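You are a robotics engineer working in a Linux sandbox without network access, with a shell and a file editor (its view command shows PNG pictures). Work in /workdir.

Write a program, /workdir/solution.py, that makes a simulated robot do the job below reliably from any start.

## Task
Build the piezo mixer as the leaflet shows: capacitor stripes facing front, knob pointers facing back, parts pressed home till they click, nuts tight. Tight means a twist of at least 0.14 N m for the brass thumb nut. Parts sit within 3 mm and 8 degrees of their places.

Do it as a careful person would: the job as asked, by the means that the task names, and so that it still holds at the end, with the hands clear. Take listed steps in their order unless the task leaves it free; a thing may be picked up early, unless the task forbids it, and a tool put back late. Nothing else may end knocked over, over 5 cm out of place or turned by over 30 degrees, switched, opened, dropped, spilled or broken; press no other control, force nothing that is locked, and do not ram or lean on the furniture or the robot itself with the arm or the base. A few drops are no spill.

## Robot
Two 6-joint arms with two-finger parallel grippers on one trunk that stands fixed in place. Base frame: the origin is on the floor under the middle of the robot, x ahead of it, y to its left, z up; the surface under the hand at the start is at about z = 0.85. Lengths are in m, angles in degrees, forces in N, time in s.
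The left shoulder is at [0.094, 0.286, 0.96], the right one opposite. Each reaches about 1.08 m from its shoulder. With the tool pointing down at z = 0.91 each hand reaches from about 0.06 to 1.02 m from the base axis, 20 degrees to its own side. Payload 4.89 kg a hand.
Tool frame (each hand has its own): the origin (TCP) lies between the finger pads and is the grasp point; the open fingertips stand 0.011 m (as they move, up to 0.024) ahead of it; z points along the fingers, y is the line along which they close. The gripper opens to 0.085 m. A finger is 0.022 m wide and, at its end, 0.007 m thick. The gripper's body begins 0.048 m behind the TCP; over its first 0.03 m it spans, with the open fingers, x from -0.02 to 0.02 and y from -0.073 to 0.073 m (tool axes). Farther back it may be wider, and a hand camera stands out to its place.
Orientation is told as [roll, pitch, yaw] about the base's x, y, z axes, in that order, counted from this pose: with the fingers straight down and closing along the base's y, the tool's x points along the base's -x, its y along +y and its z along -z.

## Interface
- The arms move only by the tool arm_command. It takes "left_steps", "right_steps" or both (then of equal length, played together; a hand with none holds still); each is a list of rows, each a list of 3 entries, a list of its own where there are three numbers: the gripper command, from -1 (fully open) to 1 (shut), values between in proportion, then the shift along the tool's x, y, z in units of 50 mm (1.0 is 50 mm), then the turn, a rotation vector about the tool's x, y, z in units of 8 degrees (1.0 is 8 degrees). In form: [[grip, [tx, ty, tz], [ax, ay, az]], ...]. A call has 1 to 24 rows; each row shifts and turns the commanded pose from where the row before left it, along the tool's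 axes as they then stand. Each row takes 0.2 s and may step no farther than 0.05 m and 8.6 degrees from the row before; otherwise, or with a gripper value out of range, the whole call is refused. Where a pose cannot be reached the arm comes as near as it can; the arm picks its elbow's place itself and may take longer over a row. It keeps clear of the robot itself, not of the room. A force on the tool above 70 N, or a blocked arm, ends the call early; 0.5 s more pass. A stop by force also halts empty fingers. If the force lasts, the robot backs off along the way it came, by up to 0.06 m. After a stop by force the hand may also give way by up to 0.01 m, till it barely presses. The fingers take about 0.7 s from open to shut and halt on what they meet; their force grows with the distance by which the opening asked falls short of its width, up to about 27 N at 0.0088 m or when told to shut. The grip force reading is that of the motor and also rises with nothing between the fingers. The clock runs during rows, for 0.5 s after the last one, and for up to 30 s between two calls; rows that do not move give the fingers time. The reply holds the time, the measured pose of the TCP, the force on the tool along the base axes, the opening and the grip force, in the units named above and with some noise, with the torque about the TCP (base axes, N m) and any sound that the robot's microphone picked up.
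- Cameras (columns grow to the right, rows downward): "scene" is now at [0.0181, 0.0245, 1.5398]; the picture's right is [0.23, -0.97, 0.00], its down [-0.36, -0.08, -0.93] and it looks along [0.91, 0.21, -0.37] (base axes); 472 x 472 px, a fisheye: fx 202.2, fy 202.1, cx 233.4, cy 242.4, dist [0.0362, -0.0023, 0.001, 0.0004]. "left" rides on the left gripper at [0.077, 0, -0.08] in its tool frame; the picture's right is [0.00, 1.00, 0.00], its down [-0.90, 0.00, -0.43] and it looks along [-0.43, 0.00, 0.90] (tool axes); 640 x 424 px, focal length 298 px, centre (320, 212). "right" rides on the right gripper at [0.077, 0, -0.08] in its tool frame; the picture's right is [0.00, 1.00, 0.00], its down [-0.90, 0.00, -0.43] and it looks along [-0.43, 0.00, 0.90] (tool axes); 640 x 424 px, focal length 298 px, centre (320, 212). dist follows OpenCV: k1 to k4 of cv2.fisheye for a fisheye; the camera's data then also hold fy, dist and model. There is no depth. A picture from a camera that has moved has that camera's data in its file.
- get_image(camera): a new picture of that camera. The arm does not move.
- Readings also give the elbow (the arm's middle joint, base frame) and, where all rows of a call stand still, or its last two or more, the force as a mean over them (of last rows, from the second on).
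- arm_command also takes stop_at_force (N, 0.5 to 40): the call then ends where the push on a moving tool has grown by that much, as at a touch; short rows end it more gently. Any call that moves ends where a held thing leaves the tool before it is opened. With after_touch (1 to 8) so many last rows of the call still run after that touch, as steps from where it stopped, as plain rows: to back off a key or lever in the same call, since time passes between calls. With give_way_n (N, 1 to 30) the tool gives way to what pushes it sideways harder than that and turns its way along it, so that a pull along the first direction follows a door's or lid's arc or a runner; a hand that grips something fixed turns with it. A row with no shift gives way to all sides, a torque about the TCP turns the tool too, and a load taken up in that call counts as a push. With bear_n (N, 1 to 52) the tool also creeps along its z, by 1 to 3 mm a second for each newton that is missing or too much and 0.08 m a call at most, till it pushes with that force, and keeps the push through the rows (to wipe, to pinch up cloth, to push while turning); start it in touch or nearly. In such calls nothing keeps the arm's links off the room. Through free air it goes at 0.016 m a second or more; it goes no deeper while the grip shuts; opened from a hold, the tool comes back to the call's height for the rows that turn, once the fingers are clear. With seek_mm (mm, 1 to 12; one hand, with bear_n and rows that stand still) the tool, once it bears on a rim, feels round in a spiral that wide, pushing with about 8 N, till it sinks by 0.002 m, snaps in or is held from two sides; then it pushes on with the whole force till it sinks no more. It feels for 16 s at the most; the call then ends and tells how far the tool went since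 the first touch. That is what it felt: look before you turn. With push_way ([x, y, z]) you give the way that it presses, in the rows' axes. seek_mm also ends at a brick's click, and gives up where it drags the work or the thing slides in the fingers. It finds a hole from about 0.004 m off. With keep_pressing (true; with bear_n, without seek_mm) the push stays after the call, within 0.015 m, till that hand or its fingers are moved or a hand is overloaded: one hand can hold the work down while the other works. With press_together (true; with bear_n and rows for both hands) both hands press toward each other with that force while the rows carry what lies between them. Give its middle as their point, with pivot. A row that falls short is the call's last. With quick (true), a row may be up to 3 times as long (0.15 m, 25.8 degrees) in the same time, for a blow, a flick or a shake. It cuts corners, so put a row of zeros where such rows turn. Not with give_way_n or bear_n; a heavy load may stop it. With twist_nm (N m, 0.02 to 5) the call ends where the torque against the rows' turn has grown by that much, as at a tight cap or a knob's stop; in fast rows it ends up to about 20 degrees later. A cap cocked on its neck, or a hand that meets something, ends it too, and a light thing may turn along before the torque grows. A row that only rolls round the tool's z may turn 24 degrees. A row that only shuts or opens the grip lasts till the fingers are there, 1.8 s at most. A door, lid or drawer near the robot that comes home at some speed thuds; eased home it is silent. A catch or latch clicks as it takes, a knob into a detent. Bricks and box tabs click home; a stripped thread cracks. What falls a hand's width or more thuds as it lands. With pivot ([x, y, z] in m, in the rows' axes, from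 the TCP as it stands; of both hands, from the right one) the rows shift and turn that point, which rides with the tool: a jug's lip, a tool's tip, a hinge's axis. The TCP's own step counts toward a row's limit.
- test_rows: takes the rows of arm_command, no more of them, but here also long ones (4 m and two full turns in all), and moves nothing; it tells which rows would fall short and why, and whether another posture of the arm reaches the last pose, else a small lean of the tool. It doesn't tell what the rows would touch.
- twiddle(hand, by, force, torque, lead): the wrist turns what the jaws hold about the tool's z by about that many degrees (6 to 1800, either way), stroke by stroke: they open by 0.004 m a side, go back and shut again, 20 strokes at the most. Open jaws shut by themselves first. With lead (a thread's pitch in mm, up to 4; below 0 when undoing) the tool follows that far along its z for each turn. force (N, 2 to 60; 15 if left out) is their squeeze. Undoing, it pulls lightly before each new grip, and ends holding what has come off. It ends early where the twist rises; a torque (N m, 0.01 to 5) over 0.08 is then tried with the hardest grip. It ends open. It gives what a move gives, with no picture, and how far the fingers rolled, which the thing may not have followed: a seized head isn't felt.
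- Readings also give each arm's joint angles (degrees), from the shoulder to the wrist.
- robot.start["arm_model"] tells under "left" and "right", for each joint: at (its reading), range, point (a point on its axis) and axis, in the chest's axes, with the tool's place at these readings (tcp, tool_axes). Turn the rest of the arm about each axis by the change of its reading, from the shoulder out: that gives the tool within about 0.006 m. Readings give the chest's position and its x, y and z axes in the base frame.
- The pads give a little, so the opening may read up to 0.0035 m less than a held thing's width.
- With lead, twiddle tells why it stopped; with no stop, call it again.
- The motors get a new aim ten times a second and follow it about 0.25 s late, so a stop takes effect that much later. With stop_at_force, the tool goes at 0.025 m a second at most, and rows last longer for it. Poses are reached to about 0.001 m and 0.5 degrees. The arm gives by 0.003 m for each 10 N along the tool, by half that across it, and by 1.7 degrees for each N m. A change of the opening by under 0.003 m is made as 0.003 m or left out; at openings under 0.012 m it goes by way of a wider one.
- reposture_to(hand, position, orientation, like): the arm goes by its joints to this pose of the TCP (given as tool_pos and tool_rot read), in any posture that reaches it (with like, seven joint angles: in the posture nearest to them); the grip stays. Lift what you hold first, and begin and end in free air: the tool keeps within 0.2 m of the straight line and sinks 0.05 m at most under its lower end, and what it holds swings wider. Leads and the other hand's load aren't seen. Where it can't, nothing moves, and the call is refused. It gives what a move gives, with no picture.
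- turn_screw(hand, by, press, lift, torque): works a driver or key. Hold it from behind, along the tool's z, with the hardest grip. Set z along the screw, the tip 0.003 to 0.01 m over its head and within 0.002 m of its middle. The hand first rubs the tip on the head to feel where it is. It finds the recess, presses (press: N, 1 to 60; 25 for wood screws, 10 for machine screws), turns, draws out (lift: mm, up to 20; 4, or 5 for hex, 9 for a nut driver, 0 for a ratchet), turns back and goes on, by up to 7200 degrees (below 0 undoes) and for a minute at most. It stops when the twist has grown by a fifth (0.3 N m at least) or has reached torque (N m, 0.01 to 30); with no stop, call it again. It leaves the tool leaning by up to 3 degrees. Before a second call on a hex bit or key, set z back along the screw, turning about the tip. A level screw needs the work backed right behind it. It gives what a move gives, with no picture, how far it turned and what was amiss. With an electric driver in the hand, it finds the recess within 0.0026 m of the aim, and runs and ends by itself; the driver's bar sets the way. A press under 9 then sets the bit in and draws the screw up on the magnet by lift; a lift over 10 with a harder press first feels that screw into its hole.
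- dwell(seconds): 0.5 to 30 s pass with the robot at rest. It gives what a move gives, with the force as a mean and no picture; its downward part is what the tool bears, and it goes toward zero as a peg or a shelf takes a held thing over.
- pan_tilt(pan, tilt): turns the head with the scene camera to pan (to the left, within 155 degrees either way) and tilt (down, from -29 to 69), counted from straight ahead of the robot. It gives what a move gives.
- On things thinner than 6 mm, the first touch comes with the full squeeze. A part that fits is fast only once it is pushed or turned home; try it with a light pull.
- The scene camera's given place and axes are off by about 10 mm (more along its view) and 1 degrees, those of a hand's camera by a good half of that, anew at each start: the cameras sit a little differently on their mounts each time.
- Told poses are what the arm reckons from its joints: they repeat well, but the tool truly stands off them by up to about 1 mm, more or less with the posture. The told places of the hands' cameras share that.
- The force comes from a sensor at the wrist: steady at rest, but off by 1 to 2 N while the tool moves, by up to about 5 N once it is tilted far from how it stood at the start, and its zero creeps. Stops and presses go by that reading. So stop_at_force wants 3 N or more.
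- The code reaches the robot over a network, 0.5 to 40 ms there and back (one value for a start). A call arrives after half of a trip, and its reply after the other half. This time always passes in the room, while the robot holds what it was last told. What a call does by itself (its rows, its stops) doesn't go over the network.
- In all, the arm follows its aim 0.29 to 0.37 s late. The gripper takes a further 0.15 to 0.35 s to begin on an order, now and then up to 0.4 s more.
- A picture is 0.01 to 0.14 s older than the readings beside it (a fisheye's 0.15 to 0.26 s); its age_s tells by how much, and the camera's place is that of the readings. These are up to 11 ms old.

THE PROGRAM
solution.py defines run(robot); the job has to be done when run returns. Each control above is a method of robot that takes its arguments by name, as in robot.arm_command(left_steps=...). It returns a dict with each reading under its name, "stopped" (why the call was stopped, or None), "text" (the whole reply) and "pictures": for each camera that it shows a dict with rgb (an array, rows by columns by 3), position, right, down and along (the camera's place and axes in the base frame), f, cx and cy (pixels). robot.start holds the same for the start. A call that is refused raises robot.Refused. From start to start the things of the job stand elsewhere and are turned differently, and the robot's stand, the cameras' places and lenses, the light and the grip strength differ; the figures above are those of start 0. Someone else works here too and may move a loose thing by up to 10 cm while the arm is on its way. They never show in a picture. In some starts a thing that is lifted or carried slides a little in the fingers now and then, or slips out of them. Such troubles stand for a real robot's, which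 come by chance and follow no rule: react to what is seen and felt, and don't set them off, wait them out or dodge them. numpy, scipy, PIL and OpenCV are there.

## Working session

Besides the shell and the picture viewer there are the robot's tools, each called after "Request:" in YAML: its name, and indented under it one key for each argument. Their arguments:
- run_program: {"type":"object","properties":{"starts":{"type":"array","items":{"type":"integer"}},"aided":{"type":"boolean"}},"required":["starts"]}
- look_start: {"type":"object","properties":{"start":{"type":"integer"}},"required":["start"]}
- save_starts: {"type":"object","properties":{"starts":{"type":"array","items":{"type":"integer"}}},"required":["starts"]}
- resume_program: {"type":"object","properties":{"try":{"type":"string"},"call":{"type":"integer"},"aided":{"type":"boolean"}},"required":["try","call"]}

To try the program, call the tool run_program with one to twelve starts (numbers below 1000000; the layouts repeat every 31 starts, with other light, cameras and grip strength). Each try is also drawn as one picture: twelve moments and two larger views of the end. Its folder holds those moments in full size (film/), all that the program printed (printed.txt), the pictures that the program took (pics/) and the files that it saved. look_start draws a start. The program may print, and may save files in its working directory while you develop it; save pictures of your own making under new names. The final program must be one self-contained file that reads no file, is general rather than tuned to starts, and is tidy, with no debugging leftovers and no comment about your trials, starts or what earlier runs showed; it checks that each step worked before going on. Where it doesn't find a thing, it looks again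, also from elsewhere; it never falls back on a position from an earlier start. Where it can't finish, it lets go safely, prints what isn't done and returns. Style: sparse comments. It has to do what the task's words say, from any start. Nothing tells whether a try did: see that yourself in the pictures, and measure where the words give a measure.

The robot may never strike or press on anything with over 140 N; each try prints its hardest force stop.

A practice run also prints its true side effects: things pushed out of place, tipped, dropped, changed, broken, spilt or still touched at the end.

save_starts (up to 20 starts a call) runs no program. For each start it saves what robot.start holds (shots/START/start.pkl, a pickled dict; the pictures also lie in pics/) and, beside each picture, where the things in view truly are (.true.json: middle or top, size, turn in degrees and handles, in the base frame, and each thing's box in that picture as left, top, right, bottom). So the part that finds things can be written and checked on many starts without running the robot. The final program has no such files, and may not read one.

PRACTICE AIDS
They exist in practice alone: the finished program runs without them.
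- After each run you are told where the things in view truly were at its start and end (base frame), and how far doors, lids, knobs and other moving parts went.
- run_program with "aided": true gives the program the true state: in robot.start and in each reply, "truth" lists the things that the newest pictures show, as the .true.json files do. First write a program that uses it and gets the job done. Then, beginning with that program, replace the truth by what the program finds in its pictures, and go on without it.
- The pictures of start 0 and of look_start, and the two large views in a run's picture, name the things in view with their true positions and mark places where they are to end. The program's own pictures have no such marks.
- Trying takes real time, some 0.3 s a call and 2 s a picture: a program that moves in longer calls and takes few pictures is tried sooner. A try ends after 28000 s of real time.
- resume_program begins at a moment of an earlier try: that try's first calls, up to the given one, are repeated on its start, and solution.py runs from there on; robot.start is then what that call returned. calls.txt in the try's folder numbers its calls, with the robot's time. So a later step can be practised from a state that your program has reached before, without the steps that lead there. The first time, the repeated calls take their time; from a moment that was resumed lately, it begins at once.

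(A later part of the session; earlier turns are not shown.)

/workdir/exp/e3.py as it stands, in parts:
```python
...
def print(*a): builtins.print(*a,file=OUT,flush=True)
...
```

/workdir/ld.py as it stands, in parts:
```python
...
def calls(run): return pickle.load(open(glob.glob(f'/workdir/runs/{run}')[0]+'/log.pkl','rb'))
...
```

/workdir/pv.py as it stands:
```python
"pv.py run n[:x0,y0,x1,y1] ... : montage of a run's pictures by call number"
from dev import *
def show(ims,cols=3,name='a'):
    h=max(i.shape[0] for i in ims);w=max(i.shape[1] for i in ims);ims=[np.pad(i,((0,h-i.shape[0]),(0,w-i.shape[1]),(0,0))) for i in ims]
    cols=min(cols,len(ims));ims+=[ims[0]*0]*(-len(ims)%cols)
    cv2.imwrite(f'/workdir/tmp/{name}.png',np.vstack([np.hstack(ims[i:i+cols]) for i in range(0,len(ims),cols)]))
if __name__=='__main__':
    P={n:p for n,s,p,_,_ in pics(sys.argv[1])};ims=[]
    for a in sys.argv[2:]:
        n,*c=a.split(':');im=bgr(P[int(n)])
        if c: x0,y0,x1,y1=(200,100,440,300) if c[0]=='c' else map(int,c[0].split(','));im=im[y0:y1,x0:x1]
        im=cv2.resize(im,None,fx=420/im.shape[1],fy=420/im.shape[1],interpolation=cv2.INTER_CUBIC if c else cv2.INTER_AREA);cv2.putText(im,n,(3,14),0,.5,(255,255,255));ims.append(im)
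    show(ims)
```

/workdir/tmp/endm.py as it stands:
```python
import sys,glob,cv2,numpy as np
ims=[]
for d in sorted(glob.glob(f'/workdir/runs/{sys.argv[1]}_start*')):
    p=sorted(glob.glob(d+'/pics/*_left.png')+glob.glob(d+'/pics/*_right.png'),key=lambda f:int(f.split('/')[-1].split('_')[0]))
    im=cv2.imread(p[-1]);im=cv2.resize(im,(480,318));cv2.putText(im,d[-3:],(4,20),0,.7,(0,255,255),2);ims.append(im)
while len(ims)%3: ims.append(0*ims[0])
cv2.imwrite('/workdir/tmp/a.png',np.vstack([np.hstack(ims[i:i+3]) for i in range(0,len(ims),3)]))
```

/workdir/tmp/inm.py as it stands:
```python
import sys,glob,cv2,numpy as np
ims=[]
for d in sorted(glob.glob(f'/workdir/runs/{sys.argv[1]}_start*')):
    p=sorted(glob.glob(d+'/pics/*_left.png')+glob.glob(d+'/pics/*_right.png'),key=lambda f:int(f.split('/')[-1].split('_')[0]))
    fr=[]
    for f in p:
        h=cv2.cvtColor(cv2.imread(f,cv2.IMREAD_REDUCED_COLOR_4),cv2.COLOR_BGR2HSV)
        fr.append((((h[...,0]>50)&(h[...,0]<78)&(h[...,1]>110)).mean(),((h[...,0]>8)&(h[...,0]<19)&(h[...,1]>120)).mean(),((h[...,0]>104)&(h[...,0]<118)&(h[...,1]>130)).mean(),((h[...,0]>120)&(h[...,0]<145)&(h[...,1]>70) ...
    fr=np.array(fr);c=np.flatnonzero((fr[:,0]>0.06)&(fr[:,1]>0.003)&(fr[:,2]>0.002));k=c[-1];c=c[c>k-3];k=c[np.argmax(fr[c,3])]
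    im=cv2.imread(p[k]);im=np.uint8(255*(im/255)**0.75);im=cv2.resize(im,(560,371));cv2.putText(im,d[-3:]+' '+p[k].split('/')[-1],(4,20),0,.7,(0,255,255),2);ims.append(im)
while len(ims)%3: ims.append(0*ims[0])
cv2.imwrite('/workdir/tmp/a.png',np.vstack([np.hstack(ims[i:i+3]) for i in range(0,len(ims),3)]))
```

View /workdir/tmp/a.png

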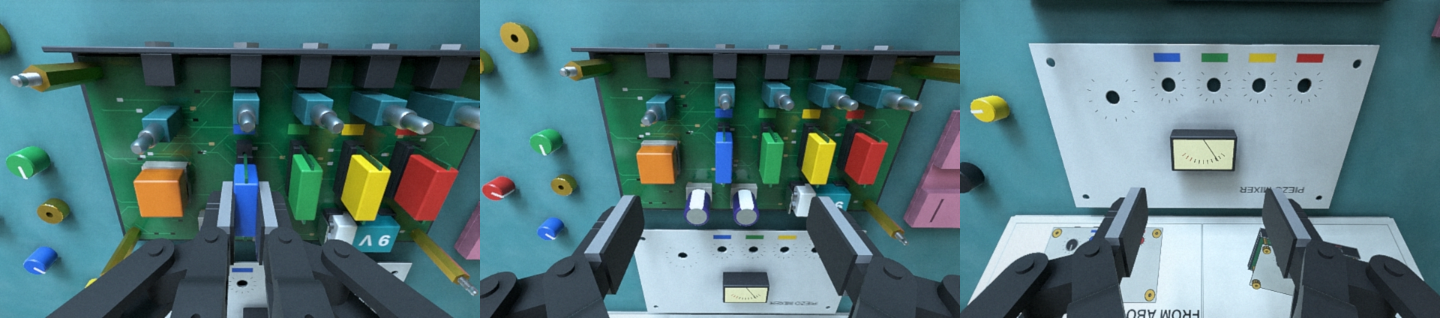

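Request:
run_program:
  starts: [134,135,136,137,138,139,140,141,142,143]

```text
start 134: the program ran to its end; ended at 1407 s after 706 calls; force stops 0; side effects: none; picture: runs/029_start134/film.png
truly, at the start (base frame, m): mixer chassis middle [0.703, 0.183, 0.887], turned -130.0 degrees; mixer panel middle [0.945, 0.153, 0.872], turned -92.0 degrees; block battery middle [0.996, 0.341, 0.859], turned -69.0 degrees; purple capacitor middle [0.776, 0.476, 0.873], turned -90.0 degrees; purple capacitor middle [0.775, 0.38, 0.873], turned -90.0 degrees; orange output module middle [0.701, 0.382, 0.862], turned 136.0 degrees; red channel card middle [0.824, 0.544, 0.856], turned 128.0 degrees; yellow channel card middle [0.677, 0.504, 0.856], turned 110.0 degrees; green channel card middle [0.602, 0.381, 0.856], turned -96.0 degrees; blue channel card middle [0.963, 0.449, 0.856], turned 145.0 degrees; brass thumb nut middle [0.683, -0.039, 0.855], turned -121.0 degrees; brass thumb nut middle [0.736, -0.049, 0.855], turned -118.0 degrees; brass thumb nut middle [0.736, -0.004, 0.855], turned -17.0 degrees; brass thumb nut middle [0.803, -0.035, 0.855], turned -76.0 degrees; red level knob middle [0.882, -0.071, 0.858], turned -56.0 degrees; yellow level knob middle [0.898, -0.014, 0.858], turned -161.0 degrees
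truly, at the end (base frame, m): mixer chassis middle [0.701, 0.183, 0.887], turned -130.0 degrees; mixer panel middle [0.701, 0.183, 0.92], turned -129.0 degrees; brass thumb nut middle [0.823, 0.233, 0.917], turned 49.0 degrees; brass thumb nut middle [0.728, 0.312, 0.917], turned 163.0 degrees; brass thumb nut middle [0.674, 0.053, 0.917], turned 87.0 degrees; red level knob middle [0.716, 0.274, 0.921], turned -128.0 degrees; yellow level knob middle [0.694, 0.246, 0.921], turned -128.0 degrees; green level knob middle [0.671, 0.218, 0.921], turned -129.0 degrees
truly, parts that move: bottom left small parts cabinet drawer slides from 0 (shut) to 125 (open) mm: 0 at the start, 0 to 0 on the way, 0 at the end; middle left small parts cabinet drawer slides from 0 (shut) to 125 (open) mm: 0 at the start, 0 to 0 on the way, 0 at the end; top left small parts cabinet drawer slides from 0 (shut) to 125 (open) mm: 0 at the start, 0 to 0 on the way, 0 at the end; middle middle small parts cabinet drawer slides from 0 (shut) to 125 (open) mm: 0 at the start, 0 to 0 on the way, 0 at the end

start 135: the program ran to its end; ended at 1276 s after 654 calls; force stops 0; side effects: none; picture: runs/029_start135/film.png
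truly, at the start (base frame, m): mixer chassis middle [0.43, 0.169, 0.887], turned -17.0 degrees; mixer panel middle [0.737, 0.146, 0.872], turned -91.0 degrees; block battery middle [0.754, 0.359, 0.859], turned -154.0 degrees; purple capacitor middle [0.567, 0.49, 0.873], turned -82.0 degrees; purple capacitor middle [0.581, 0.395, 0.873], turned -82.0 degrees; orange output module middle [0.613, 0.437, 0.868], turned -175.0 degrees; red channel card middle [0.5, 0.421, 0.856], turned 96.0 degrees; yellow channel card middle [0.787, 0.432, 0.856], turned 150.0 degrees; green channel card middle [0.659, 0.302, 0.856], turned -102.0 degrees; blue channel card middle [0.743, 0.518, 0.856], turned -72.0 degrees; brass thumb nut middle [0.43, 0.003, 0.855], turned -72.0 degrees; brass thumb nut middle [0.511, 0.003, 0.855], turned -80.0 degrees; brass thumb nut middle [0.532, -0.044, 0.855], turned -116.0 degrees; brass thumb nut middle [0.546, -0.093, 0.855], turned -112.0 degrees; red level knob middle [0.614, -0.019, 0.858], turned -54.0 degrees; yellow level knob middle [0.618, 0.024, 0.858], turned -163.0 degrees
truly, at the end (base frame, m): mixer chassis middle [0.429, 0.168, 0.887], turned -17.0 degrees; mixer panel middle [0.428, 0.168, 0.92], turned -16.0 degrees; brass thumb nut middle [0.559, 0.194, 0.917], turned 28.0 degrees; brass thumb nut middle [0.523, 0.075, 0.917], turned 89.0 degrees; red level knob middle [0.339, 0.147, 0.921], turned -17.0 degrees; yellow level knob middle [0.374, 0.136, 0.921], turned -17.0 degrees; green level knob middle [0.408, 0.126, 0.921], turned -14.0 degrees; blue level knob middle [0.443, 0.116, 0.921], turned -17.0 degrees; large black knob middle [0.489, 0.112, 0.921], turned -17.0 degrees; sponge middle [0.55, -0.43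, 0.866]; battery tester middle [0.56, -0.57, 0.861], turned -90.0 degrees; white battery cell middle [0.665, -0.358, 0.859], turned 0.0 degrees; purple battery cell middle [0.665, -0.328, 0.859], turned 0.0 degrees; blue parts tray middle [0.665, -0.34, 0.861], turned -90.0 degrees; green battery cell middle [0.665, -0.298, 0.859], turned 0.0 degrees; grey scrap tray middle [0.675, -0.54, 0.862], turned -90.0 degrees
truly, parts that move: top left small parts cabinet drawer slides from 0 (shut) to 125 (open) mm: 0 at the start, 0 to 0 on the way, 0 at the end; bottom left small parts cabinet drawer slides from 0 (shut) to 125 (open) mm: 0 at the start, 0 to 0 on the way, 0 at the end; middle left small parts cabinet drawer slides from 0 (shut) to 125 (open) mm: 0 at the start, 0 to 0 on the way, 0 at the end; middle middle small parts cabinet drawer slides from 0 (shut) to 125 (open) mm: 0 at the start, 0 to 0 on the way, 0 at the end; bottom middle small parts cabinet drawer slides from 0 (shut) to 125 (open) mm: 0 at the start, 0 to 0 on the way, 0 at the end

start 136: the program ran to its end; ended at 1319 s after 668 calls; force stops 0; side effects: none; picture: runs/029_start136/film.png
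truly, at the start (base frame, m): mixer chassis middle [0.77, 0.175, 0.887], turned -90.0 degrees; mixer panel middle [0.944, 0.194, 0.872], turned -90.0 degrees; block battery middle [0.888, 0.559, 0.859], turned -152.0 degrees; purple capacitor middle [0.793, 0.485, 0.873], turned -89.0 degrees; purple capacitor middle [0.795, 0.389, 0.873], turned -89.0 degrees; orange output module middle [0.974, 0.457, 0.862], turned -139.0 degrees; red channel card middle [0.999, 0.396, 0.856], turned 92.0 degrees; yellow channel card middle [0.784, 0.354, 0.861], turned -93.0 degrees; green channel card middle [0.633, 0.374, 0.856], turned -93.0 degrees; blue channel card middle [0.61, 0.158, 0.856], turned -91.0 degrees; brass thumb nut middle [0.701, -0.045, 0.855], turned -56.0 degrees; brass thumb nut middle [0.675, -0.103, 0.855], turned -94.0 degrees; brass thumb nut middle [0.744, -0.051, 0.855], turned -66.0 degrees; brass thumb nut middle [0.676, 0.01, 0.855], turned -15.0 degrees; red level knob middle [0.805, 0.004, 0.858], turned -79.0 degrees; yellow level knob middle [0.93, -0.009, 0.858], turned -136.0 degrees
truly, at the end (base frame, m): mixer chassis middle [0.766, 0.175, 0.887], turned -90.0 degrees; mixer panel middle [0.766, 0.175, 0.92], turned -90.0 degrees; brass thumb nut middle [0.828, 0.058, 0.917], turned 126.0 degrees; brass thumb nut middle [0.704, 0.058, 0.917], turned 120.0 degrees; brass thumb nut middle [0.704, 0.292, 0.917], turned 86.0 degrees; red level knob middle [0.72, 0.255, 0.921], turned -89.0 degrees; yellow level knob middle [0.72, 0.219, 0.921], turned -92.0 degrees; green level knob middle [0.72, 0.183, 0.921], turned -90.0 degrees; large black knob middle [0.73, 0.101, 0.921], turned -88.0 degrees
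truly, parts that move: middle left small parts cabinet drawer slides from 0 (shut) to 125 (open) mm: 0 at the start, 0 to 0 on the way, 0 at the end; bottom left small parts cabinet drawer slides from 0 (shut) to 125 (open) mm: 0 at the start, 0 to 0 on the way, 0 at the end; top left small parts cabinet drawer slides from 0 (shut) to 125 (open) mm: 0 at the start, 0 to 0 on the way, 0 at the end; middle middle small parts cabinet drawer slides from 0 (shut) to 125 (open) mm: 0 at the start, 0 to 0 on the way, 0 at the end

start 137: the program ran to its end; ended at 1268 s after 646 calls; force stops 0; side effects: none; picture: runs/029_start137/film.png
truly, at the start (base frame, m): mixer chassis middle [0.639, 0.181, 0.887], turned 8.0 degrees; mixer panel middle [0.894, 0.208, 0.872], turned -92.0 degrees; block battery middle [0.561, 0.586, 0.859], turned -171.0 degrees; purple capacitor middle [0.74, 0.529, 0.873], turned -77.0 degrees; purple capacitor middle [0.762, 0.435, 0.873], turned -77.0 degrees; orange output module middle [0.947, 0.441, 0.862], turned 42.0 degrees; red channel card middle [0.915, 0.53, 0.856], turned 88.0 degrees; yellow channel card middle [0.92, 0.384, 0.856], turned 85.0 degrees; green channel card middle [0.777, 0.336, 0.856], turned 99.0 degrees; blue channel card middle [0.66, 0.388, 0.856], turned 83.0 degrees; brass thumb nut middle [0.623, 0.056, 0.855], turned -118.0 degrees; brass thumb nut middle [0.573, 0.004, 0.855], turned -68.0 degrees; brass thumb nut middle [0.618, 0.001, 0.855], turned 12.0 degrees; brass thumb nut middle [0.756, -0.032, 0.855], turned -61.0 degrees; red level knob middle [0.693, -0.046, 0.858], turned 59.0 degrees; yellow level knob middle [0.807, -0.007, 0.858], turned -171.0 degrees
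truly, at the end (base frame, m): mixer chassis middle [0.638, 0.181, 0.887], turned 8.0 degrees; mixer panel middle [0.639, 0.181, 0.92], turned 9.0 degrees; brass thumb nut middle [0.513, 0.225, 0.917], turned 98.0 degrees; brass thumb nut middle [0.763, 0.136, 0.917], turned 77.0 degrees; brass thumb nut middle [0.745, 0.259, 0.917], turned -108.0 degrees; yellow level knob middle [0.602, 0.129, 0.921], turned 12.0 degrees; green level knob middle [0.637, 0.134, 0.921], turned 8.0 degrees; blue level knob middle [0.673, 0.139, 0.921], turned 9.0 degrees; large black knob middle [0.717, 0.156, 0.921], turned 9.0 degrees; sponge middle [0.7, -0.38, 0.866]; sprung tester contact middle [0.69, -0.495, 0.868], slid to -0.0 (shut 0.0, open 0.003); battery tester middle [0.71, -0.52, 0.861], turned -90.0 degrees
truly, parts that move: middle left small parts cabinet drawer slides from 0 (shut) to 125 (open) mm: 0 at the start, 0 to 0 on the way, 0 at the end; bottom left small parts cabinet drawer slides from 0 (shut) to 125 (open) mm: 0 at the start, 0 to 0 on the way, 0 at the end; top left small parts cabinet drawer slides from 0 (shut) to 125 (open) mm: 0 at the start, 0 to 0 on the way, 0 at the end; middle middle small parts cabinet drawer slides from 0 (shut) to 125 (open) mm: 0 at the start, 0 to 0 on the way, 0 at the end; sprung tester contact slides from 0 (shut) to 3 (open) mm: -0 at the start, -0 to -0 on the way, -0 at the end

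start 138: the program ran to its end; ended at 1416 s after 730 calls; force stops 0; side effects: none; picture: runs/029_start138/film.png
truly, at the start (base frame, m): mixer chassis middle [0.77, 0.175, 0.887], turned -90.0 degrees; mixer panel middle [0.94, 0.161, 0.872], turned -91.0 degrees; block battery middle [0.918, 0.343, 0.859], turned -11.0 degrees; purple capacitor middle [0.769, 0.468, 0.873], turned -90.0 degrees; purple capacitor middle [0.767, 0.317, 0.861], turned -86.0 degrees; orange output module middle [0.662, 0.515, 0.862], turned 108.0 degrees; red channel card middle [0.725, 0.402, 0.856], turned -1.0 degrees; yellow channel card middle [0.643, 0.242, 0.856], turned 73.0 degrees; green channel card middle [0.673, 0.353, 0.856], turned 24.0 degrees; blue channel card middle [1.026, 0.455, 0.856], turned -19.0 degrees; brass thumb nut middle [0.685, 0.003, 0.855], turned -81.0 degrees; brass thumb nut middle [0.662, -0.046, 0.855], turned 173.0 degrees; brass thumb nut middle [0.781, -0.002, 0.855], turned -83.0 degrees; brass thumb nut middle [0.726, -0.064, 0.855], turned -108.0 degrees; red level knob middle [0.846, -0.119, 0.858], turned -54.0 degrees; yellow level knob middle [0.901, -0.02, 0.858], turned -180.0 degrees
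truly, at the end (base frame, m): mixer chassis middle [0.77, 0.174, 0.887], turned -90.0 degrees; mixer panel middle [0.771, 0.174, 0.92], turned -90.0 degrees; brass thumb nut middle [0.832, 0.057, 0.917], turned 110.0 degrees; brass thumb nut middle [0.708, 0.057, 0.917], turned 9.0 degrees; brass thumb nut middle [0.708, 0.291, 0.917], turned 54.0 degrees; red level knob middle [0.724, 0.254, 0.921], turned -90.0 degrees; yellow level knob middle [0.724, 0.218, 0.921], turned -89.0 degrees; green level knob middle [0.724, 0.182, 0.921], turned -91.0 degrees; blue level knob middle [0.724, 0.146, 0.921], turned -93.0 degrees
truly, parts that move: middle left small parts cabinet drawer slides from 0 (shut) to 125 (open) mm: 0 at the start, 0 to 0 on the way, 0 at the end; bottom left small parts cabinet drawer slides from 0 (shut) to 125 (open) mm: 0 at the start, 0 to 0 on the way, 0 at the end; bottom middle small parts cabinet drawer slides from 0 (shut) to 125 (open) mm: 0 at the start, 0 to 0 on the way, 0 at the end
Setback with the capacitor: the fingers didn't close on the capacitor as expected.

start 139: the program ran to its end; ended at 1324 s after 681 calls; force stops 0; side effects: none; picture: runs/029_start139/film.png
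truly, at the start (base frame, m): mixer chassis middle [0.657, 0.166, 0.887], turned -81.0 degrees; mixer panel middle [0.858, 0.182, 0.872], turned -92.0 degrees; block battery middle [0.885, 0.376, 0.859], turned 122.0 degrees; purple capacitor middle [0.719, 0.468, 0.873], turned -90.0 degrees; purple capacitor middle [0.719, 0.372, 0.873], turned -90.0 degrees; orange output module middle [0.501, 0.249, 0.862], turned -60.0 degrees; red channel card middle [0.633, 0.376, 0.856], turned -132.0 degrees; yellow channel card middle [0.86, 0.514, 0.856], turned -88.0 degrees; green channel card middle [0.617, 0.519, 0.856], turned 164.0 degrees; blue channel card middle [0.584, 0.452, 0.856], turned -117.0 degrees; brass thumb nut middle [0.687, -0.008, 0.855], turned -100.0 degrees; brass thumb nut middle [0.557, -0.015, 0.855], turned -55.0 degrees; brass thumb nut middle [0.733, -0.009, 0.855], turned -92.0 degrees; brass thumb nut middle [0.67, -0.1, 0.855], turned -68.0 degrees; red level knob middle [0.826, -0.1, 0.858], turned -28.0 degrees; yellow level knob middle [0.901, -0.018, 0.858], turned 127.0 degrees
truly, at the end (base frame, m): mixer chassis middle [0.657, 0.165, 0.887], turned -81.0 degrees; mixer panel middle [0.656, 0.165, 0.92], turned -81.0 degrees; brass thumb nut middle [0.613, 0.04, 0.917], turned 88.0 degrees; brass thumb nut middle [0.7, 0.291, 0.917], turned 118.0 degrees; brass thumb nut middle [0.577, 0.272, 0.917], turned 57.0 degrees; red level knob middle [0.599, 0.237, 0.921], turned -83.0 degrees; yellow level knob middle [0.604, 0.202, 0.921], turned -84.0 degrees; green level knob middle [0.61, 0.166, 0.921], turned -83.0 degrees; sponge middle [0.7, -0.43, 0.866]
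truly, parts that move: bottom left small parts cabinet drawer slides from 0 (shut) to 125 (open) mm: 0 at the start, 0 to 0 on the way, 0 at the end; middle left small parts cabinet drawer slides from 0 (shut) to 125 (open) mm: 0 at the start, 0 to 0 on the way, 0 at the end; top left small parts cabinet drawer slides from 0 (shut) to 125 (open) mm: 0 at the start, 0 to 0 on the way, 0 at the end
Setback with the green card: the green card slipped out of the fingers.

start 140: the program ran to its end; ended at 1371 s after 724 calls; force stops 0; side effects: none; picture: runs/029_start140/film.png
truly, at the start (base frame, m): mixer chassis middle [0.665, 0.221, 0.887], turned 85.0 degrees; mixer panel middle [0.898, 0.225, 0.872], turned -90.0 degrees; block battery middle [0.879, 0.574, 0.859], turned 112.0 degrees; purple capacitor middle [0.719, 0.518, 0.873], turned -90.0 degrees; purple capacitor middle [0.719, 0.422, 0.873], turned -90.0 degrees; orange output module middle [0.669, 0.553, 0.862], turned -17.0 degrees; red channel card middle [0.875, 0.471, 0.856], turned 9.0 degrees; yellow channel card middle [0.858, 0.403, 0.856], turned 108.0 degrees; green channel card middle [0.949, 0.421, 0.856], turned 134.0 degrees; blue channel card middle [0.654, 0.444, 0.856], turned 133.0 degrees; brass thumb nut middle [0.64, 0.047, 0.855], turned -100.0 degrees; brass thumb nut middle [0.658, -0.029, 0.855], turned -101.0 degrees; brass thumb nut middle [0.788, 0.096, 0.855], turned -105.0 degrees; brass thumb nut middle [0.754, 0.028, 0.855], turned -76.0 degrees; red level knob middle [0.709, -0.021, 0.858], turned -56.0 degrees; yellow level knob middle [0.803, -0.011, 0.858], turned -152.0 degrees
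truly, at the end (base frame, m): mixer chassis middle [0.663, 0.222, 0.887], turned 85.0 degrees; mixer panel middle [0.663, 0.223, 0.92], turned 85.0 degrees; block battery middle [0.606, 0.165, 0.877], turned 85.0 degrees; brass thumb nut middle [0.591, 0.111, 0.917], turned 97.0 degrees; brass thumb nut middle [0.611, 0.344, 0.917], turned 91.0 degrees; brass thumb nut middle [0.735, 0.333, 0.917], turned 75.0 degrees; brass thumb nut middle [0.714, 0.1, 0.917], turned 108.0 degrees; red level knob middle [0.701, 0.138, 0.921], turned 85.0 degrees; yellow level knob middle [0.705, 0.174, 0.921], turned 87.0 degrees; green level knob middle [0.708, 0.21, 0.921], turned 85.0 degrees; blue level knob middle [0.711, 0.246, 0.921], turned 85.0 degrees; large black knob middle [0.705, 0.293, 0.921], turned 85.0 degrees; sponge middle [0.7, -0.38, 0.866]; battery tester middle [0.71, -0.52, 0.861], turned -90.0 degrees
truly, parts that move: bottom left small parts cabinet drawer slides from 0 (shut) to 125 (open) mm: 0 at the start, 0 to 0 on the way, 0 at the end; middle left small parts cabinet drawer slides from 0 (shut) to 125 (open) mm: 0 at the start, 0 to 0 on the way, 0 at the end
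Setback with the green card: the green card slipped out of the fingers.

start 141: the program ran to its end; ended at 1468 s after 755 calls; force stops 0; side effects: none; picture: runs/029_start141/film.png
truly, at the start (base frame, m): mixer chassis middle [0.626, 0.215, 0.887], turned 18.0 degrees; mixer panel middle [0.872, 0.157, 0.872], turned -89.0 degrees; block battery middle [0.788, 0.563, 0.859], turned 1.0 degrees; purple capacitor middle [0.728, 0.46, 0.873], turned -91.0 degrees; purple capacitor middle [0.727, 0.364, 0.873], turned -91.0 degrees; orange output module middle [0.942, 0.515, 0.862], turned -46.0 degrees; red channel card middle [0.898, 0.455, 0.856], turned 97.0 degrees; yellow channel card middle [0.811, 0.516, 0.856], turned -122.0 degrees; green channel card middle [0.873, 0.39, 0.856], turned 9.0 degrees; blue channel card middle [0.582, 0.39, 0.856], turned 96.0 degrees; brass thumb nut middle [0.618, 0.008, 0.855], turned -59.0 degrees; brass thumb nut middle [0.674, 0.037, 0.855], turned -84.0 degrees; brass thumb nut middle [0.702, -0.05, 0.855], turned -122.0 degrees; brass thumb nut middle [0.761, 0.016, 0.855], turned -72.0 degrees; red level knob middle [0.75, -0.065, 0.858], turned 178.0 degrees; yellow level knob middle [0.884, -0.004, 0.858], turned -151.0 degrees
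truly, at the end (base frame, m): mixer chassis middle [0.627, 0.216, 0.887], turned 17.0 degrees; mixer panel middle [0.628, 0.216, 0.92], turned 18.0 degrees; brass thumb nut middle [0.757, 0.192, 0.917], turned 109.0 degrees; brass thumb nut middle [0.72, 0.31, 0.917], turned 66.0 degrees; red level knob middle [0.565, 0.148, 0.921], turned 19.0 degrees; yellow level knob middle [0.599, 0.159, 0.921], turned 19.0 degrees; green level knob middle [0.633, 0.169, 0.921], turned 17.0 degrees; blue level knob middle [0.668, 0.18, 0.921], turned 18.0 degrees; large black knob middle [0.709, 0.204, 0.921], turned 17.0 degrees; sponge middle [0.7, -0.43, 0.866]; sprung tester contact middle [0.69, -0.545, 0.868], slid to -0.0 (shut 0.0, open 0.003)
truly, parts that move: middle left small parts cabinet drawer slides from 0 (shut) to 125 (open) mm: 0 at the start, 0 to 0 on the way, 0 at the end; top left small parts cabinet drawer slides from 0 (shut) to 125 (open) mm: 0 at the start, 0 to 0 on the way, 0 at the end; bottom left small parts cabinet drawer slides from 0 (shut) to 125 (open) mm: 0 at the start, 0 to 0 on the way, 0 at the end; middle middle small parts cabinet drawer slides from 0 (shut) to 125 (open) mm: 0 at the start, 0 to 0 on the way, 0 at the end; bottom middle small parts cabinet drawer slides from 0 (shut) to 125 (open) mm: 0 at the start, 0 to 0 on the way, 0 at the end; sprung tester contact slides from 0 (shut) to 3 (open) mm: -0 at the start, -0 to -0 on the way, -0 at the end
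Setback with the battery: the battery slipped out of the fingers.
Setback with the module: the module slipped out of the fingers.
Setback with the green card: the green card slipped out of the fingers.

start 142: the program ran to its end; ended at 1296 s after 676 calls; force stops 0; side effects: none; picture: runs/029_start142/film.png
truly, at the start (base frame, m): mixer chassis middle [0.727, 0.193, 0.887], turned -91.0 degrees; mixer panel middle [0.898, 0.175, 0.872], turned -90.0 degrees; block battery middle [0.509, 0.416, 0.859], turned -146.0 degrees; purple capacitor middle [0.741, 0.478, 0.873], turned -88.0 degrees; purple capacitor middle [0.744, 0.382, 0.873], turned -88.0 degrees; orange output module middle [0.533, 0.219, 0.862], turned 124.0 degrees; red channel card middle [0.582, 0.439, 0.856], turned 3.0 degrees; yellow channel card middle [0.653, 0.523, 0.856], turned 64.0 degrees; green channel card middle [0.574, 0.276, 0.856], turned 179.0 degrees; blue channel card middle [0.906, 0.441, 0.856], turned -88.0 degrees; brass thumb nut middle [0.69, -0.027, 0.855], turned -109.0 degrees; brass thumb nut middle [0.633, -0.062, 0.855], turned -113.0 degrees; brass thumb nut middle [0.698, 0.021, 0.855], turned 170.0 degrees; brass thumb nut middle [0.725, -0.096, 0.855], turned 47.0 degrees; red level knob middle [0.899, -0.058, 0.858], turned -73.0 degrees; yellow level knob middle [0.876, -0.014, 0.858], turned -175.0 degrees
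truly, at the end (base frame, m): mixer chassis middle [0.725, 0.192, 0.887], turned -91.0 degrees; mixer panel middle [0.725, 0.192, 0.92], turned -91.0 degrees; orange output module middle [0.735, 0.109, 0.882], turned 89.0 degrees; brass thumb nut middle [0.66, 0.076, 0.917], turned 94.0 degrees; brass thumb nut middle [0.789, 0.307, 0.917], turned 18.0 degrees; green level knob middle [0.679, 0.201, 0.921], turned -91.0 degrees; blue level knob middle [0.678, 0.165, 0.921], turned -89.0 degrees; sponge middle [0.7, -0.43, 0.866]
truly, parts that move: middle left small parts cabinet drawer slides from 0 (shut) to 125 (open) mm: 0 at the start, 0 to 0 on the way, 0 at the end; top left small parts cabinet drawer slides from 0 (shut) to 125 (open) mm: 0 at the start, 0 to 0 on the way, 0 at the end; middle middle small parts cabinet drawer slides from 0 (shut) to 125 (open) mm: 0 at the start, 0 to 0 on the way, 0 at the end; bottom left small parts cabinet drawer slides from 0 (shut) to 125 (open) mm: 0 at the start, 0 to 0 on the way, 0 at the end

start 143: the program ran to its end; ended at 1538 s after 816 calls; force stops 0; side effects: none; picture: runs/029_start143/film.png
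truly, at the start (base frame, m): mixer chassis middle [0.57, 0.275, 0.887], turned -90.0 degrees; mixer panel middle [0.745, 0.274, 0.872], turned -92.0 degrees; block battery middle [0.721, 0.451, 0.859], turned -92.0 degrees; purple capacitor middle [0.569, 0.568, 0.873], turned -90.0 degrees; purple capacitor middle [0.474, 0.442, 0.861], turned 88.0 degrees; orange output module middle [0.802, 0.532, 0.862], turned -140.0 degrees; red channel card middle [0.437, 0.292, 0.856], turned 163.0 degrees; yellow channel card middle [0.726, 0.525, 0.856], turned 10.0 degrees; green channel card middle [0.653, 0.634, 0.856], turned 136.0 degrees; blue channel card middle [0.498, 0.518, 0.856], turned 68.0 degrees; brass thumb nut middle [0.457, 0.115, 0.855], turned 46.0 degrees; brass thumb nut middle [0.521, 0.057, 0.855], turned -78.0 degrees; brass thumb nut middle [0.588, 0.118, 0.855], turned -91.0 degrees; brass thumb nut middle [0.519, -0.012, 0.855], turned -165.0 degrees; red level knob middle [0.764, 0.112, 0.858], turned -82.0 degrees; yellow level knob middle [0.703, 0.071, 0.858], turned -162.0 degrees
truly, at the end (base frame, m): mixer chassis middle [0.569, 0.274, 0.887], turned -90.0 degrees; mixer panel middle [0.569, 0.274, 0.92], turned -89.0 degrees; brass thumb nut middle [0.632, 0.158, 0.917], turned -150.0 degrees; brass thumb nut middle [0.508, 0.157, 0.917], turned -35.0 degrees; red level knob middle [0.522, 0.354, 0.921], turned -88.0 degrees; yellow level knob middle [0.522, 0.318, 0.921], turned -88.0 degrees; green level knob middle [0.523, 0.282, 0.921], turned -88.0 degrees; blue level knob middle [0.523, 0.246, 0.921], turned -90.0 degrees; large black knob middle [0.533, 0.2, 0.921], turned -90.0 degrees; sprung tester contact middle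 [0.54, -0.445, 0.868], slid to -0.0 (shut 0.0, open 0.003); sponge middle [0.55, -0.33, 0.866]; battery tester middle [0.56, -0.47, 0.861], turned -90.0 degrees; grey scrap tray middle [0.675, -0.44, 0.862], turned -90.0 degrees; white battery cell middle [0.665, -0.258, 0.859], turned 0.0 degrees; blue parts tray middle [0.665, -0.24, 0.861], turned -90.0 degrees; purple battery cell middle [0.665, -0.228, 0.859], turned 0.0 degrees
truly, parts that move: middle left small parts cabinet drawer slides from 0 (shut) to 125 (open) mm: 0 at the start, 0 to 0 on the way, 0 at the end; bottom left small parts cabinet drawer slides from 0 (shut) to 125 (open) mm: 0 at the start, 0 to 0 on the way, 0 at the end; top left small parts cabinet drawer slides from 0 (shut) to 125 (open) mm: 0 at the start, 0 to 0 on the way, 0 at the end; sprung tester contact slides from 0 (shut) to 3 (open) mm: -0 at the start, -0 to -0 on the way, -0 at the end
Setback with the yellow card: the yellow card slipped out of the fingers.
Setback with the yellow card: the yellow card slipped out of the fingers.
Setback with the green card: the green card slipped out of the fingers.
Setback with the nut: the nut slipped out of the fingers.
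```

```bash
cd /workdir && export OMP_NUM_THREADS=1 PYTHONPATH=/workdir:$PYTHONPATH; cat > tmp/mz.py <<'EOF'
"true height of the module over the chassis, from the click on"
from rec import *
for d in sorted(glob.glob('runs/02[0-6]_start*')+glob.glob('runs/019_start*')):
    if not glob.glob(d+'/recs.pkl'): continue
    try: C=calls(d[5:])
    except Exception as e: continue
    zs=[]
    for n,(name,k,r) in enumerate(C):
        t={x['name']:x for x in r.get('truth',[]) or []}
        m=[v for k_,v in t.items() if 'module' in k_];c=[v for k_,v in t.items() if 'chassis' in k_]
        if m and c and m[0]['tilt']<5 and abs(np.linalg.norm((np.array(m[0]['centre'])-c[0]['centre'])[:2])-0.0829)<0.003 and m[0]['centre'][2]<0.885:
            zs.append(round(m[0]['centre'][2]*1000,1))
    if zs: print(d[5:],zs[0],zs[-1],end=' | ')
EOF
python tmp/mz.py 2>&1 | tail -3 | cut -c1-2500; python tmp/endm.py 029 && cp tmp/a.png tmp/b.png; python tmp/inm.py 029
```

```text
019_start0 881.0 881.0 | 019_start14 881.0 881.0 | 019_start15 881.0 881.0 | 019_start16 881.0 881.0 | 019_start18 884.0 882.0 | 019_start19 881.0 881.0 | 019_start2 881.0 881.0 | 019_start20 883.0 882.0 | 019_start21 882.0 882.0 | 019_start22 881.0 881.0 | 019_start5 881.0 881.0 | 020_start17 881.0 881.0 | 020_start23 884.0 882.0 | 020_start24 881.0 881.0 | 020_start25 881.0 881.0 | 020_start26 882.0 882.0 | 020_start27 881.0 881.0 | 020_start28 884.0 881.0 | 020_start29 882.0 882.0 | 020_start30 881.0 881.0 | 020_start50 881.0 881.0 | 020_start52 881.0 881.0 | 021_start32 881.0 881.0 | 021_start35 881.0 881.0 | 021_start39 881.0 881.0 | 021_start41 882.0 882.0 | 021_start43 881.0 881.0 | 021_start44 881.0 881.0 | 021_start45 881.0 881.0 | 021_start54 881.0 881.0 | 021_start58 884.0 881.0 | 021_start59 882.0 882.0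 | 022_start63 882.0 882.0 | 022_start66 881.0 881.0 | 022_start70 881.0 881.0 | 022_start72 881.0 881.0 | 022_start74 881.0 881.0 | 022_start76 881.0 881.0 | 022_start79 881.0 881.0 | 022_start85 881.0 881.0 | 022_start89 884.0 881.0 | 022_start90 881.0 881.0 | 024_start16 881.0 881.0 | 024_start3 881.0 881.0 | 024_start8 881.0 881.0 | 025_start2 884.0 881.0 | 025_start9 881.0 881.0 | 026_start15 881.0 881.0 | 026_start17 881.0 881.0 | 026_start23 882.0 881.0 | 026_start29 881.0 881.0 | 
```

View /workdir/tmp/a.png

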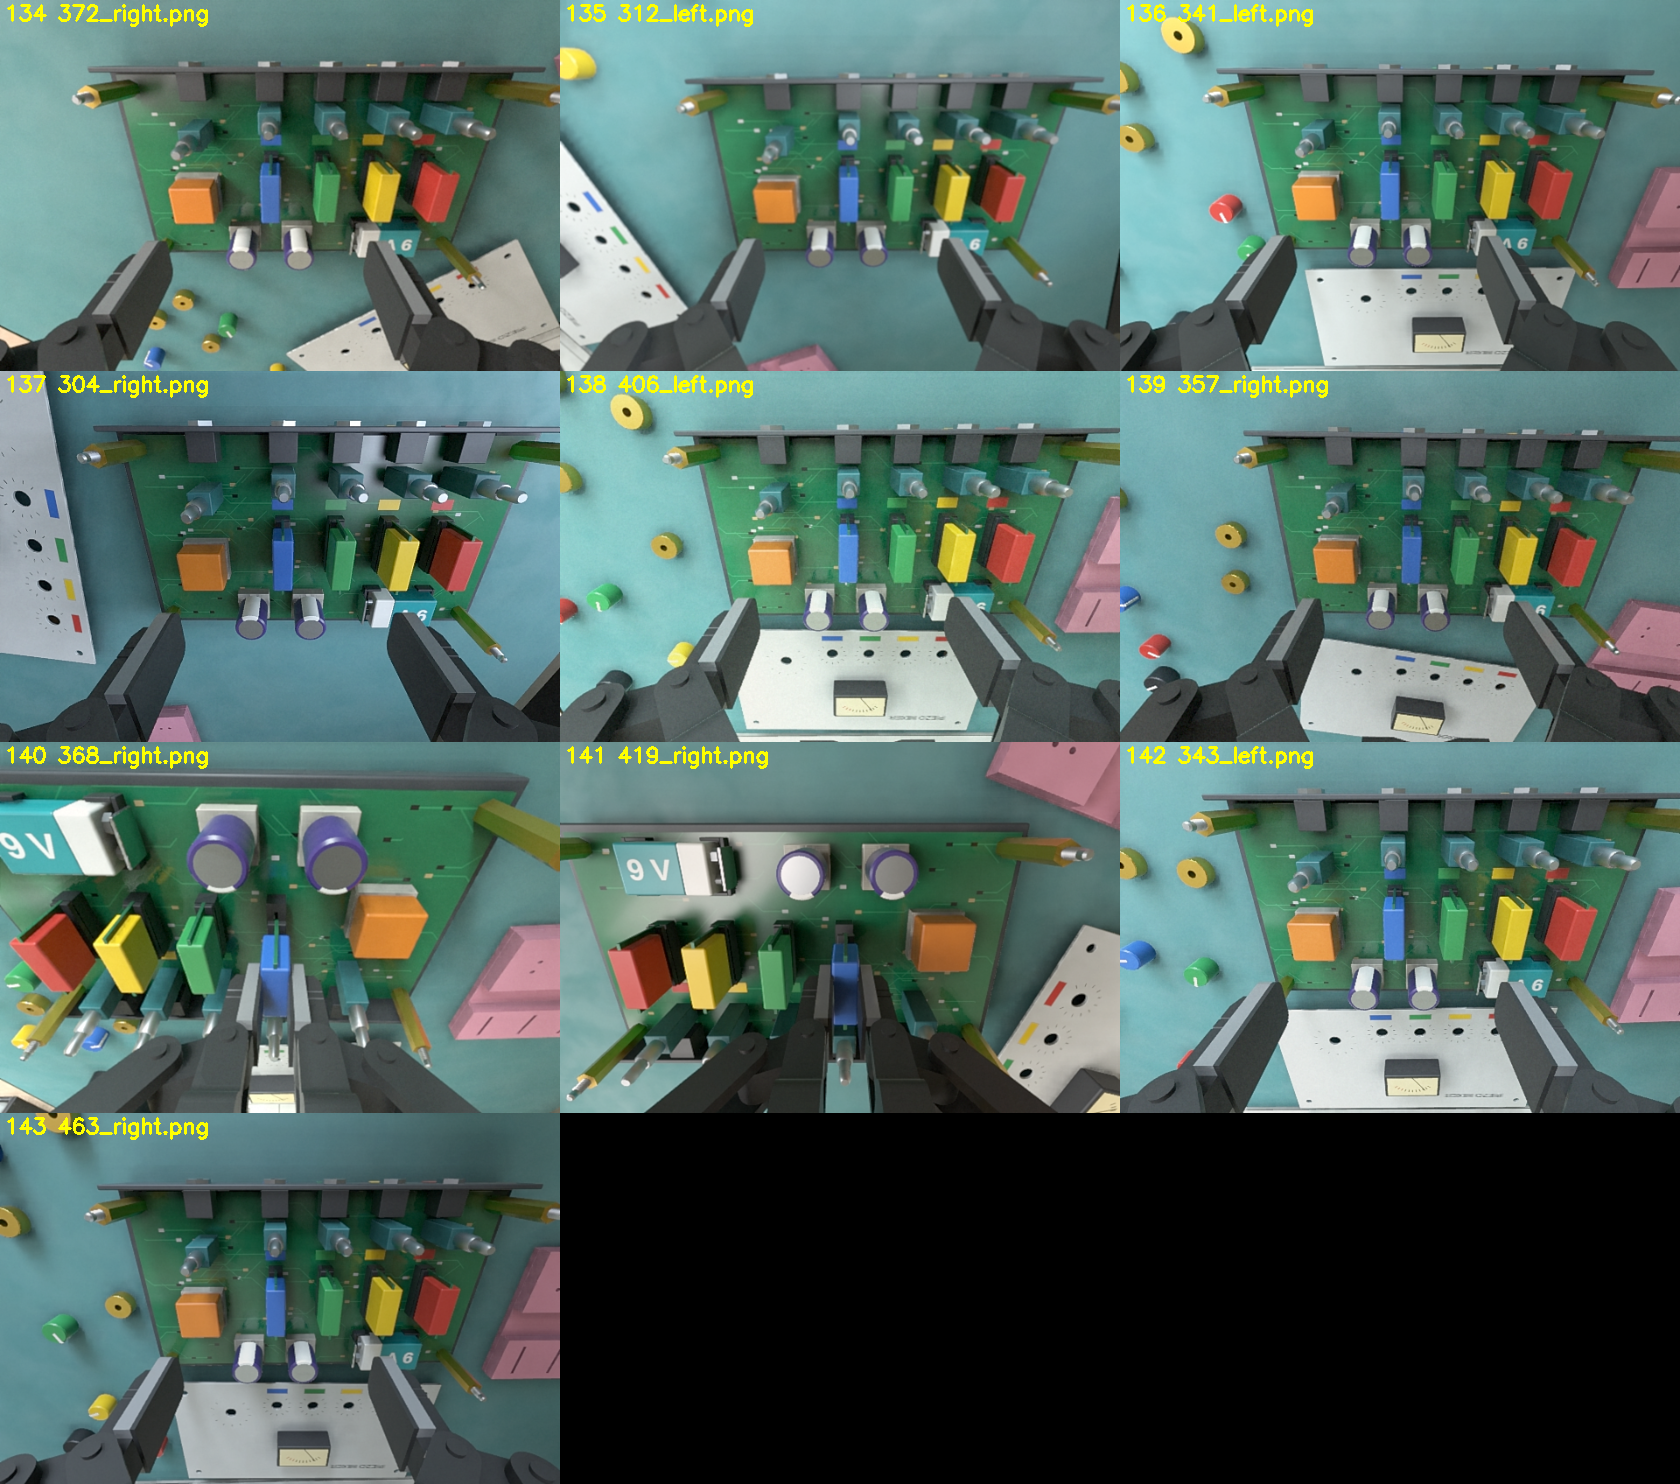

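View /workdir/tmp/b.png

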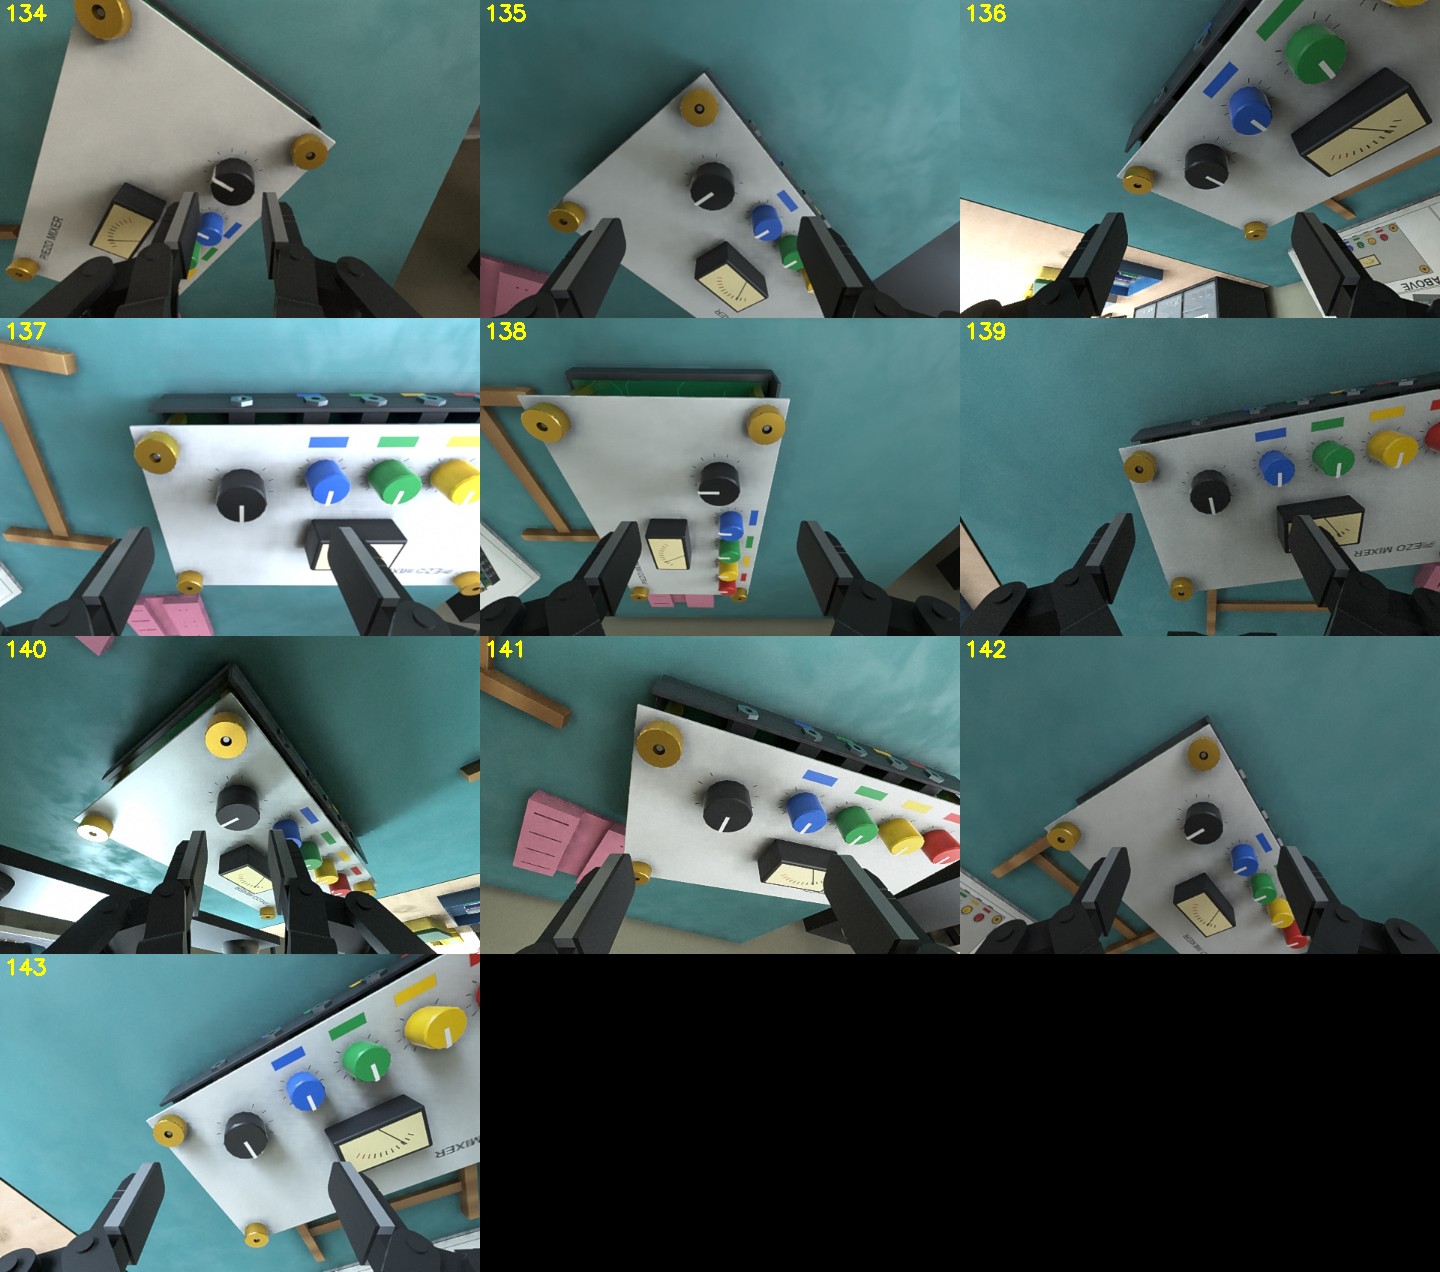

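```bash
cd /workdir && export OMP_NUM_THREADS=1 PYTHONPATH=/workdir:$PYTHONPATH; for r in 019_start18 019_start20 019_start21 020_start23 020_start26 020_start29 021_start41 021_start59 022_start63; do echo -n "$r: "; awk '/===== module/{f=1;next} /=====/{f=0} f' runs/$r/out.txt | grep -ciE "snap|click|pressed True|tapped True"; done; cat runs/02[89]_*/printed.txt | sed 's/.*: the //; s/^.*slipped out.*/slipped/; s/fingers didn.*/missed grip/' | sort | uniq -c; grep -l slipped runs/02[89]_*/printed.txt | wc -l; grep -l Stopped runs/02[789]_*/printed.txt | wc -l; grep -c twiddle runs/029_*/calls.txt | cut -d: -f2 | tr '\n' ' '; echo; cmp solution.py runs/029_start143/solution.py && cmp solution.py runs/028_start122/solution.py && echo same; python lint.py; grep -nE "dbg|open\(|pickle|truth|SABOT" solution.py | head; grep -n "#" solution.py
```

```text
019_start18: 2
019_start20: 2
019_start21: 2
020_start23: 2
020_start26: 2
020_start29: 2
021_start41: 2
021_start59: 2
022_start63: 2
      1 blue card can't be taken over as it is held.
      5 missed grip
     21 slipped
11
0
4 4 4 4 4 4 4 4 4 4 
same
max line 120 0 over 120; 0 over 130
[]
128:# Colours relative to the mat's: redness, blueness and log brightness, then the lower triangle of their spread.
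169:    rows[PAINT["lid"]] += 0.4 * rows[PAINT["mat"]]  # The lid is a mirror.
359:# Shapes in mm. The chassis' x runs to the mixer's right, its y to the back; z starts at the table.
1019:        self.misses = np.zeros((0, 3))  # closing directions of pinches that failed to lift it
1239:LEAST_MARGIN = 0.05  # from the middle of a link to the room
```

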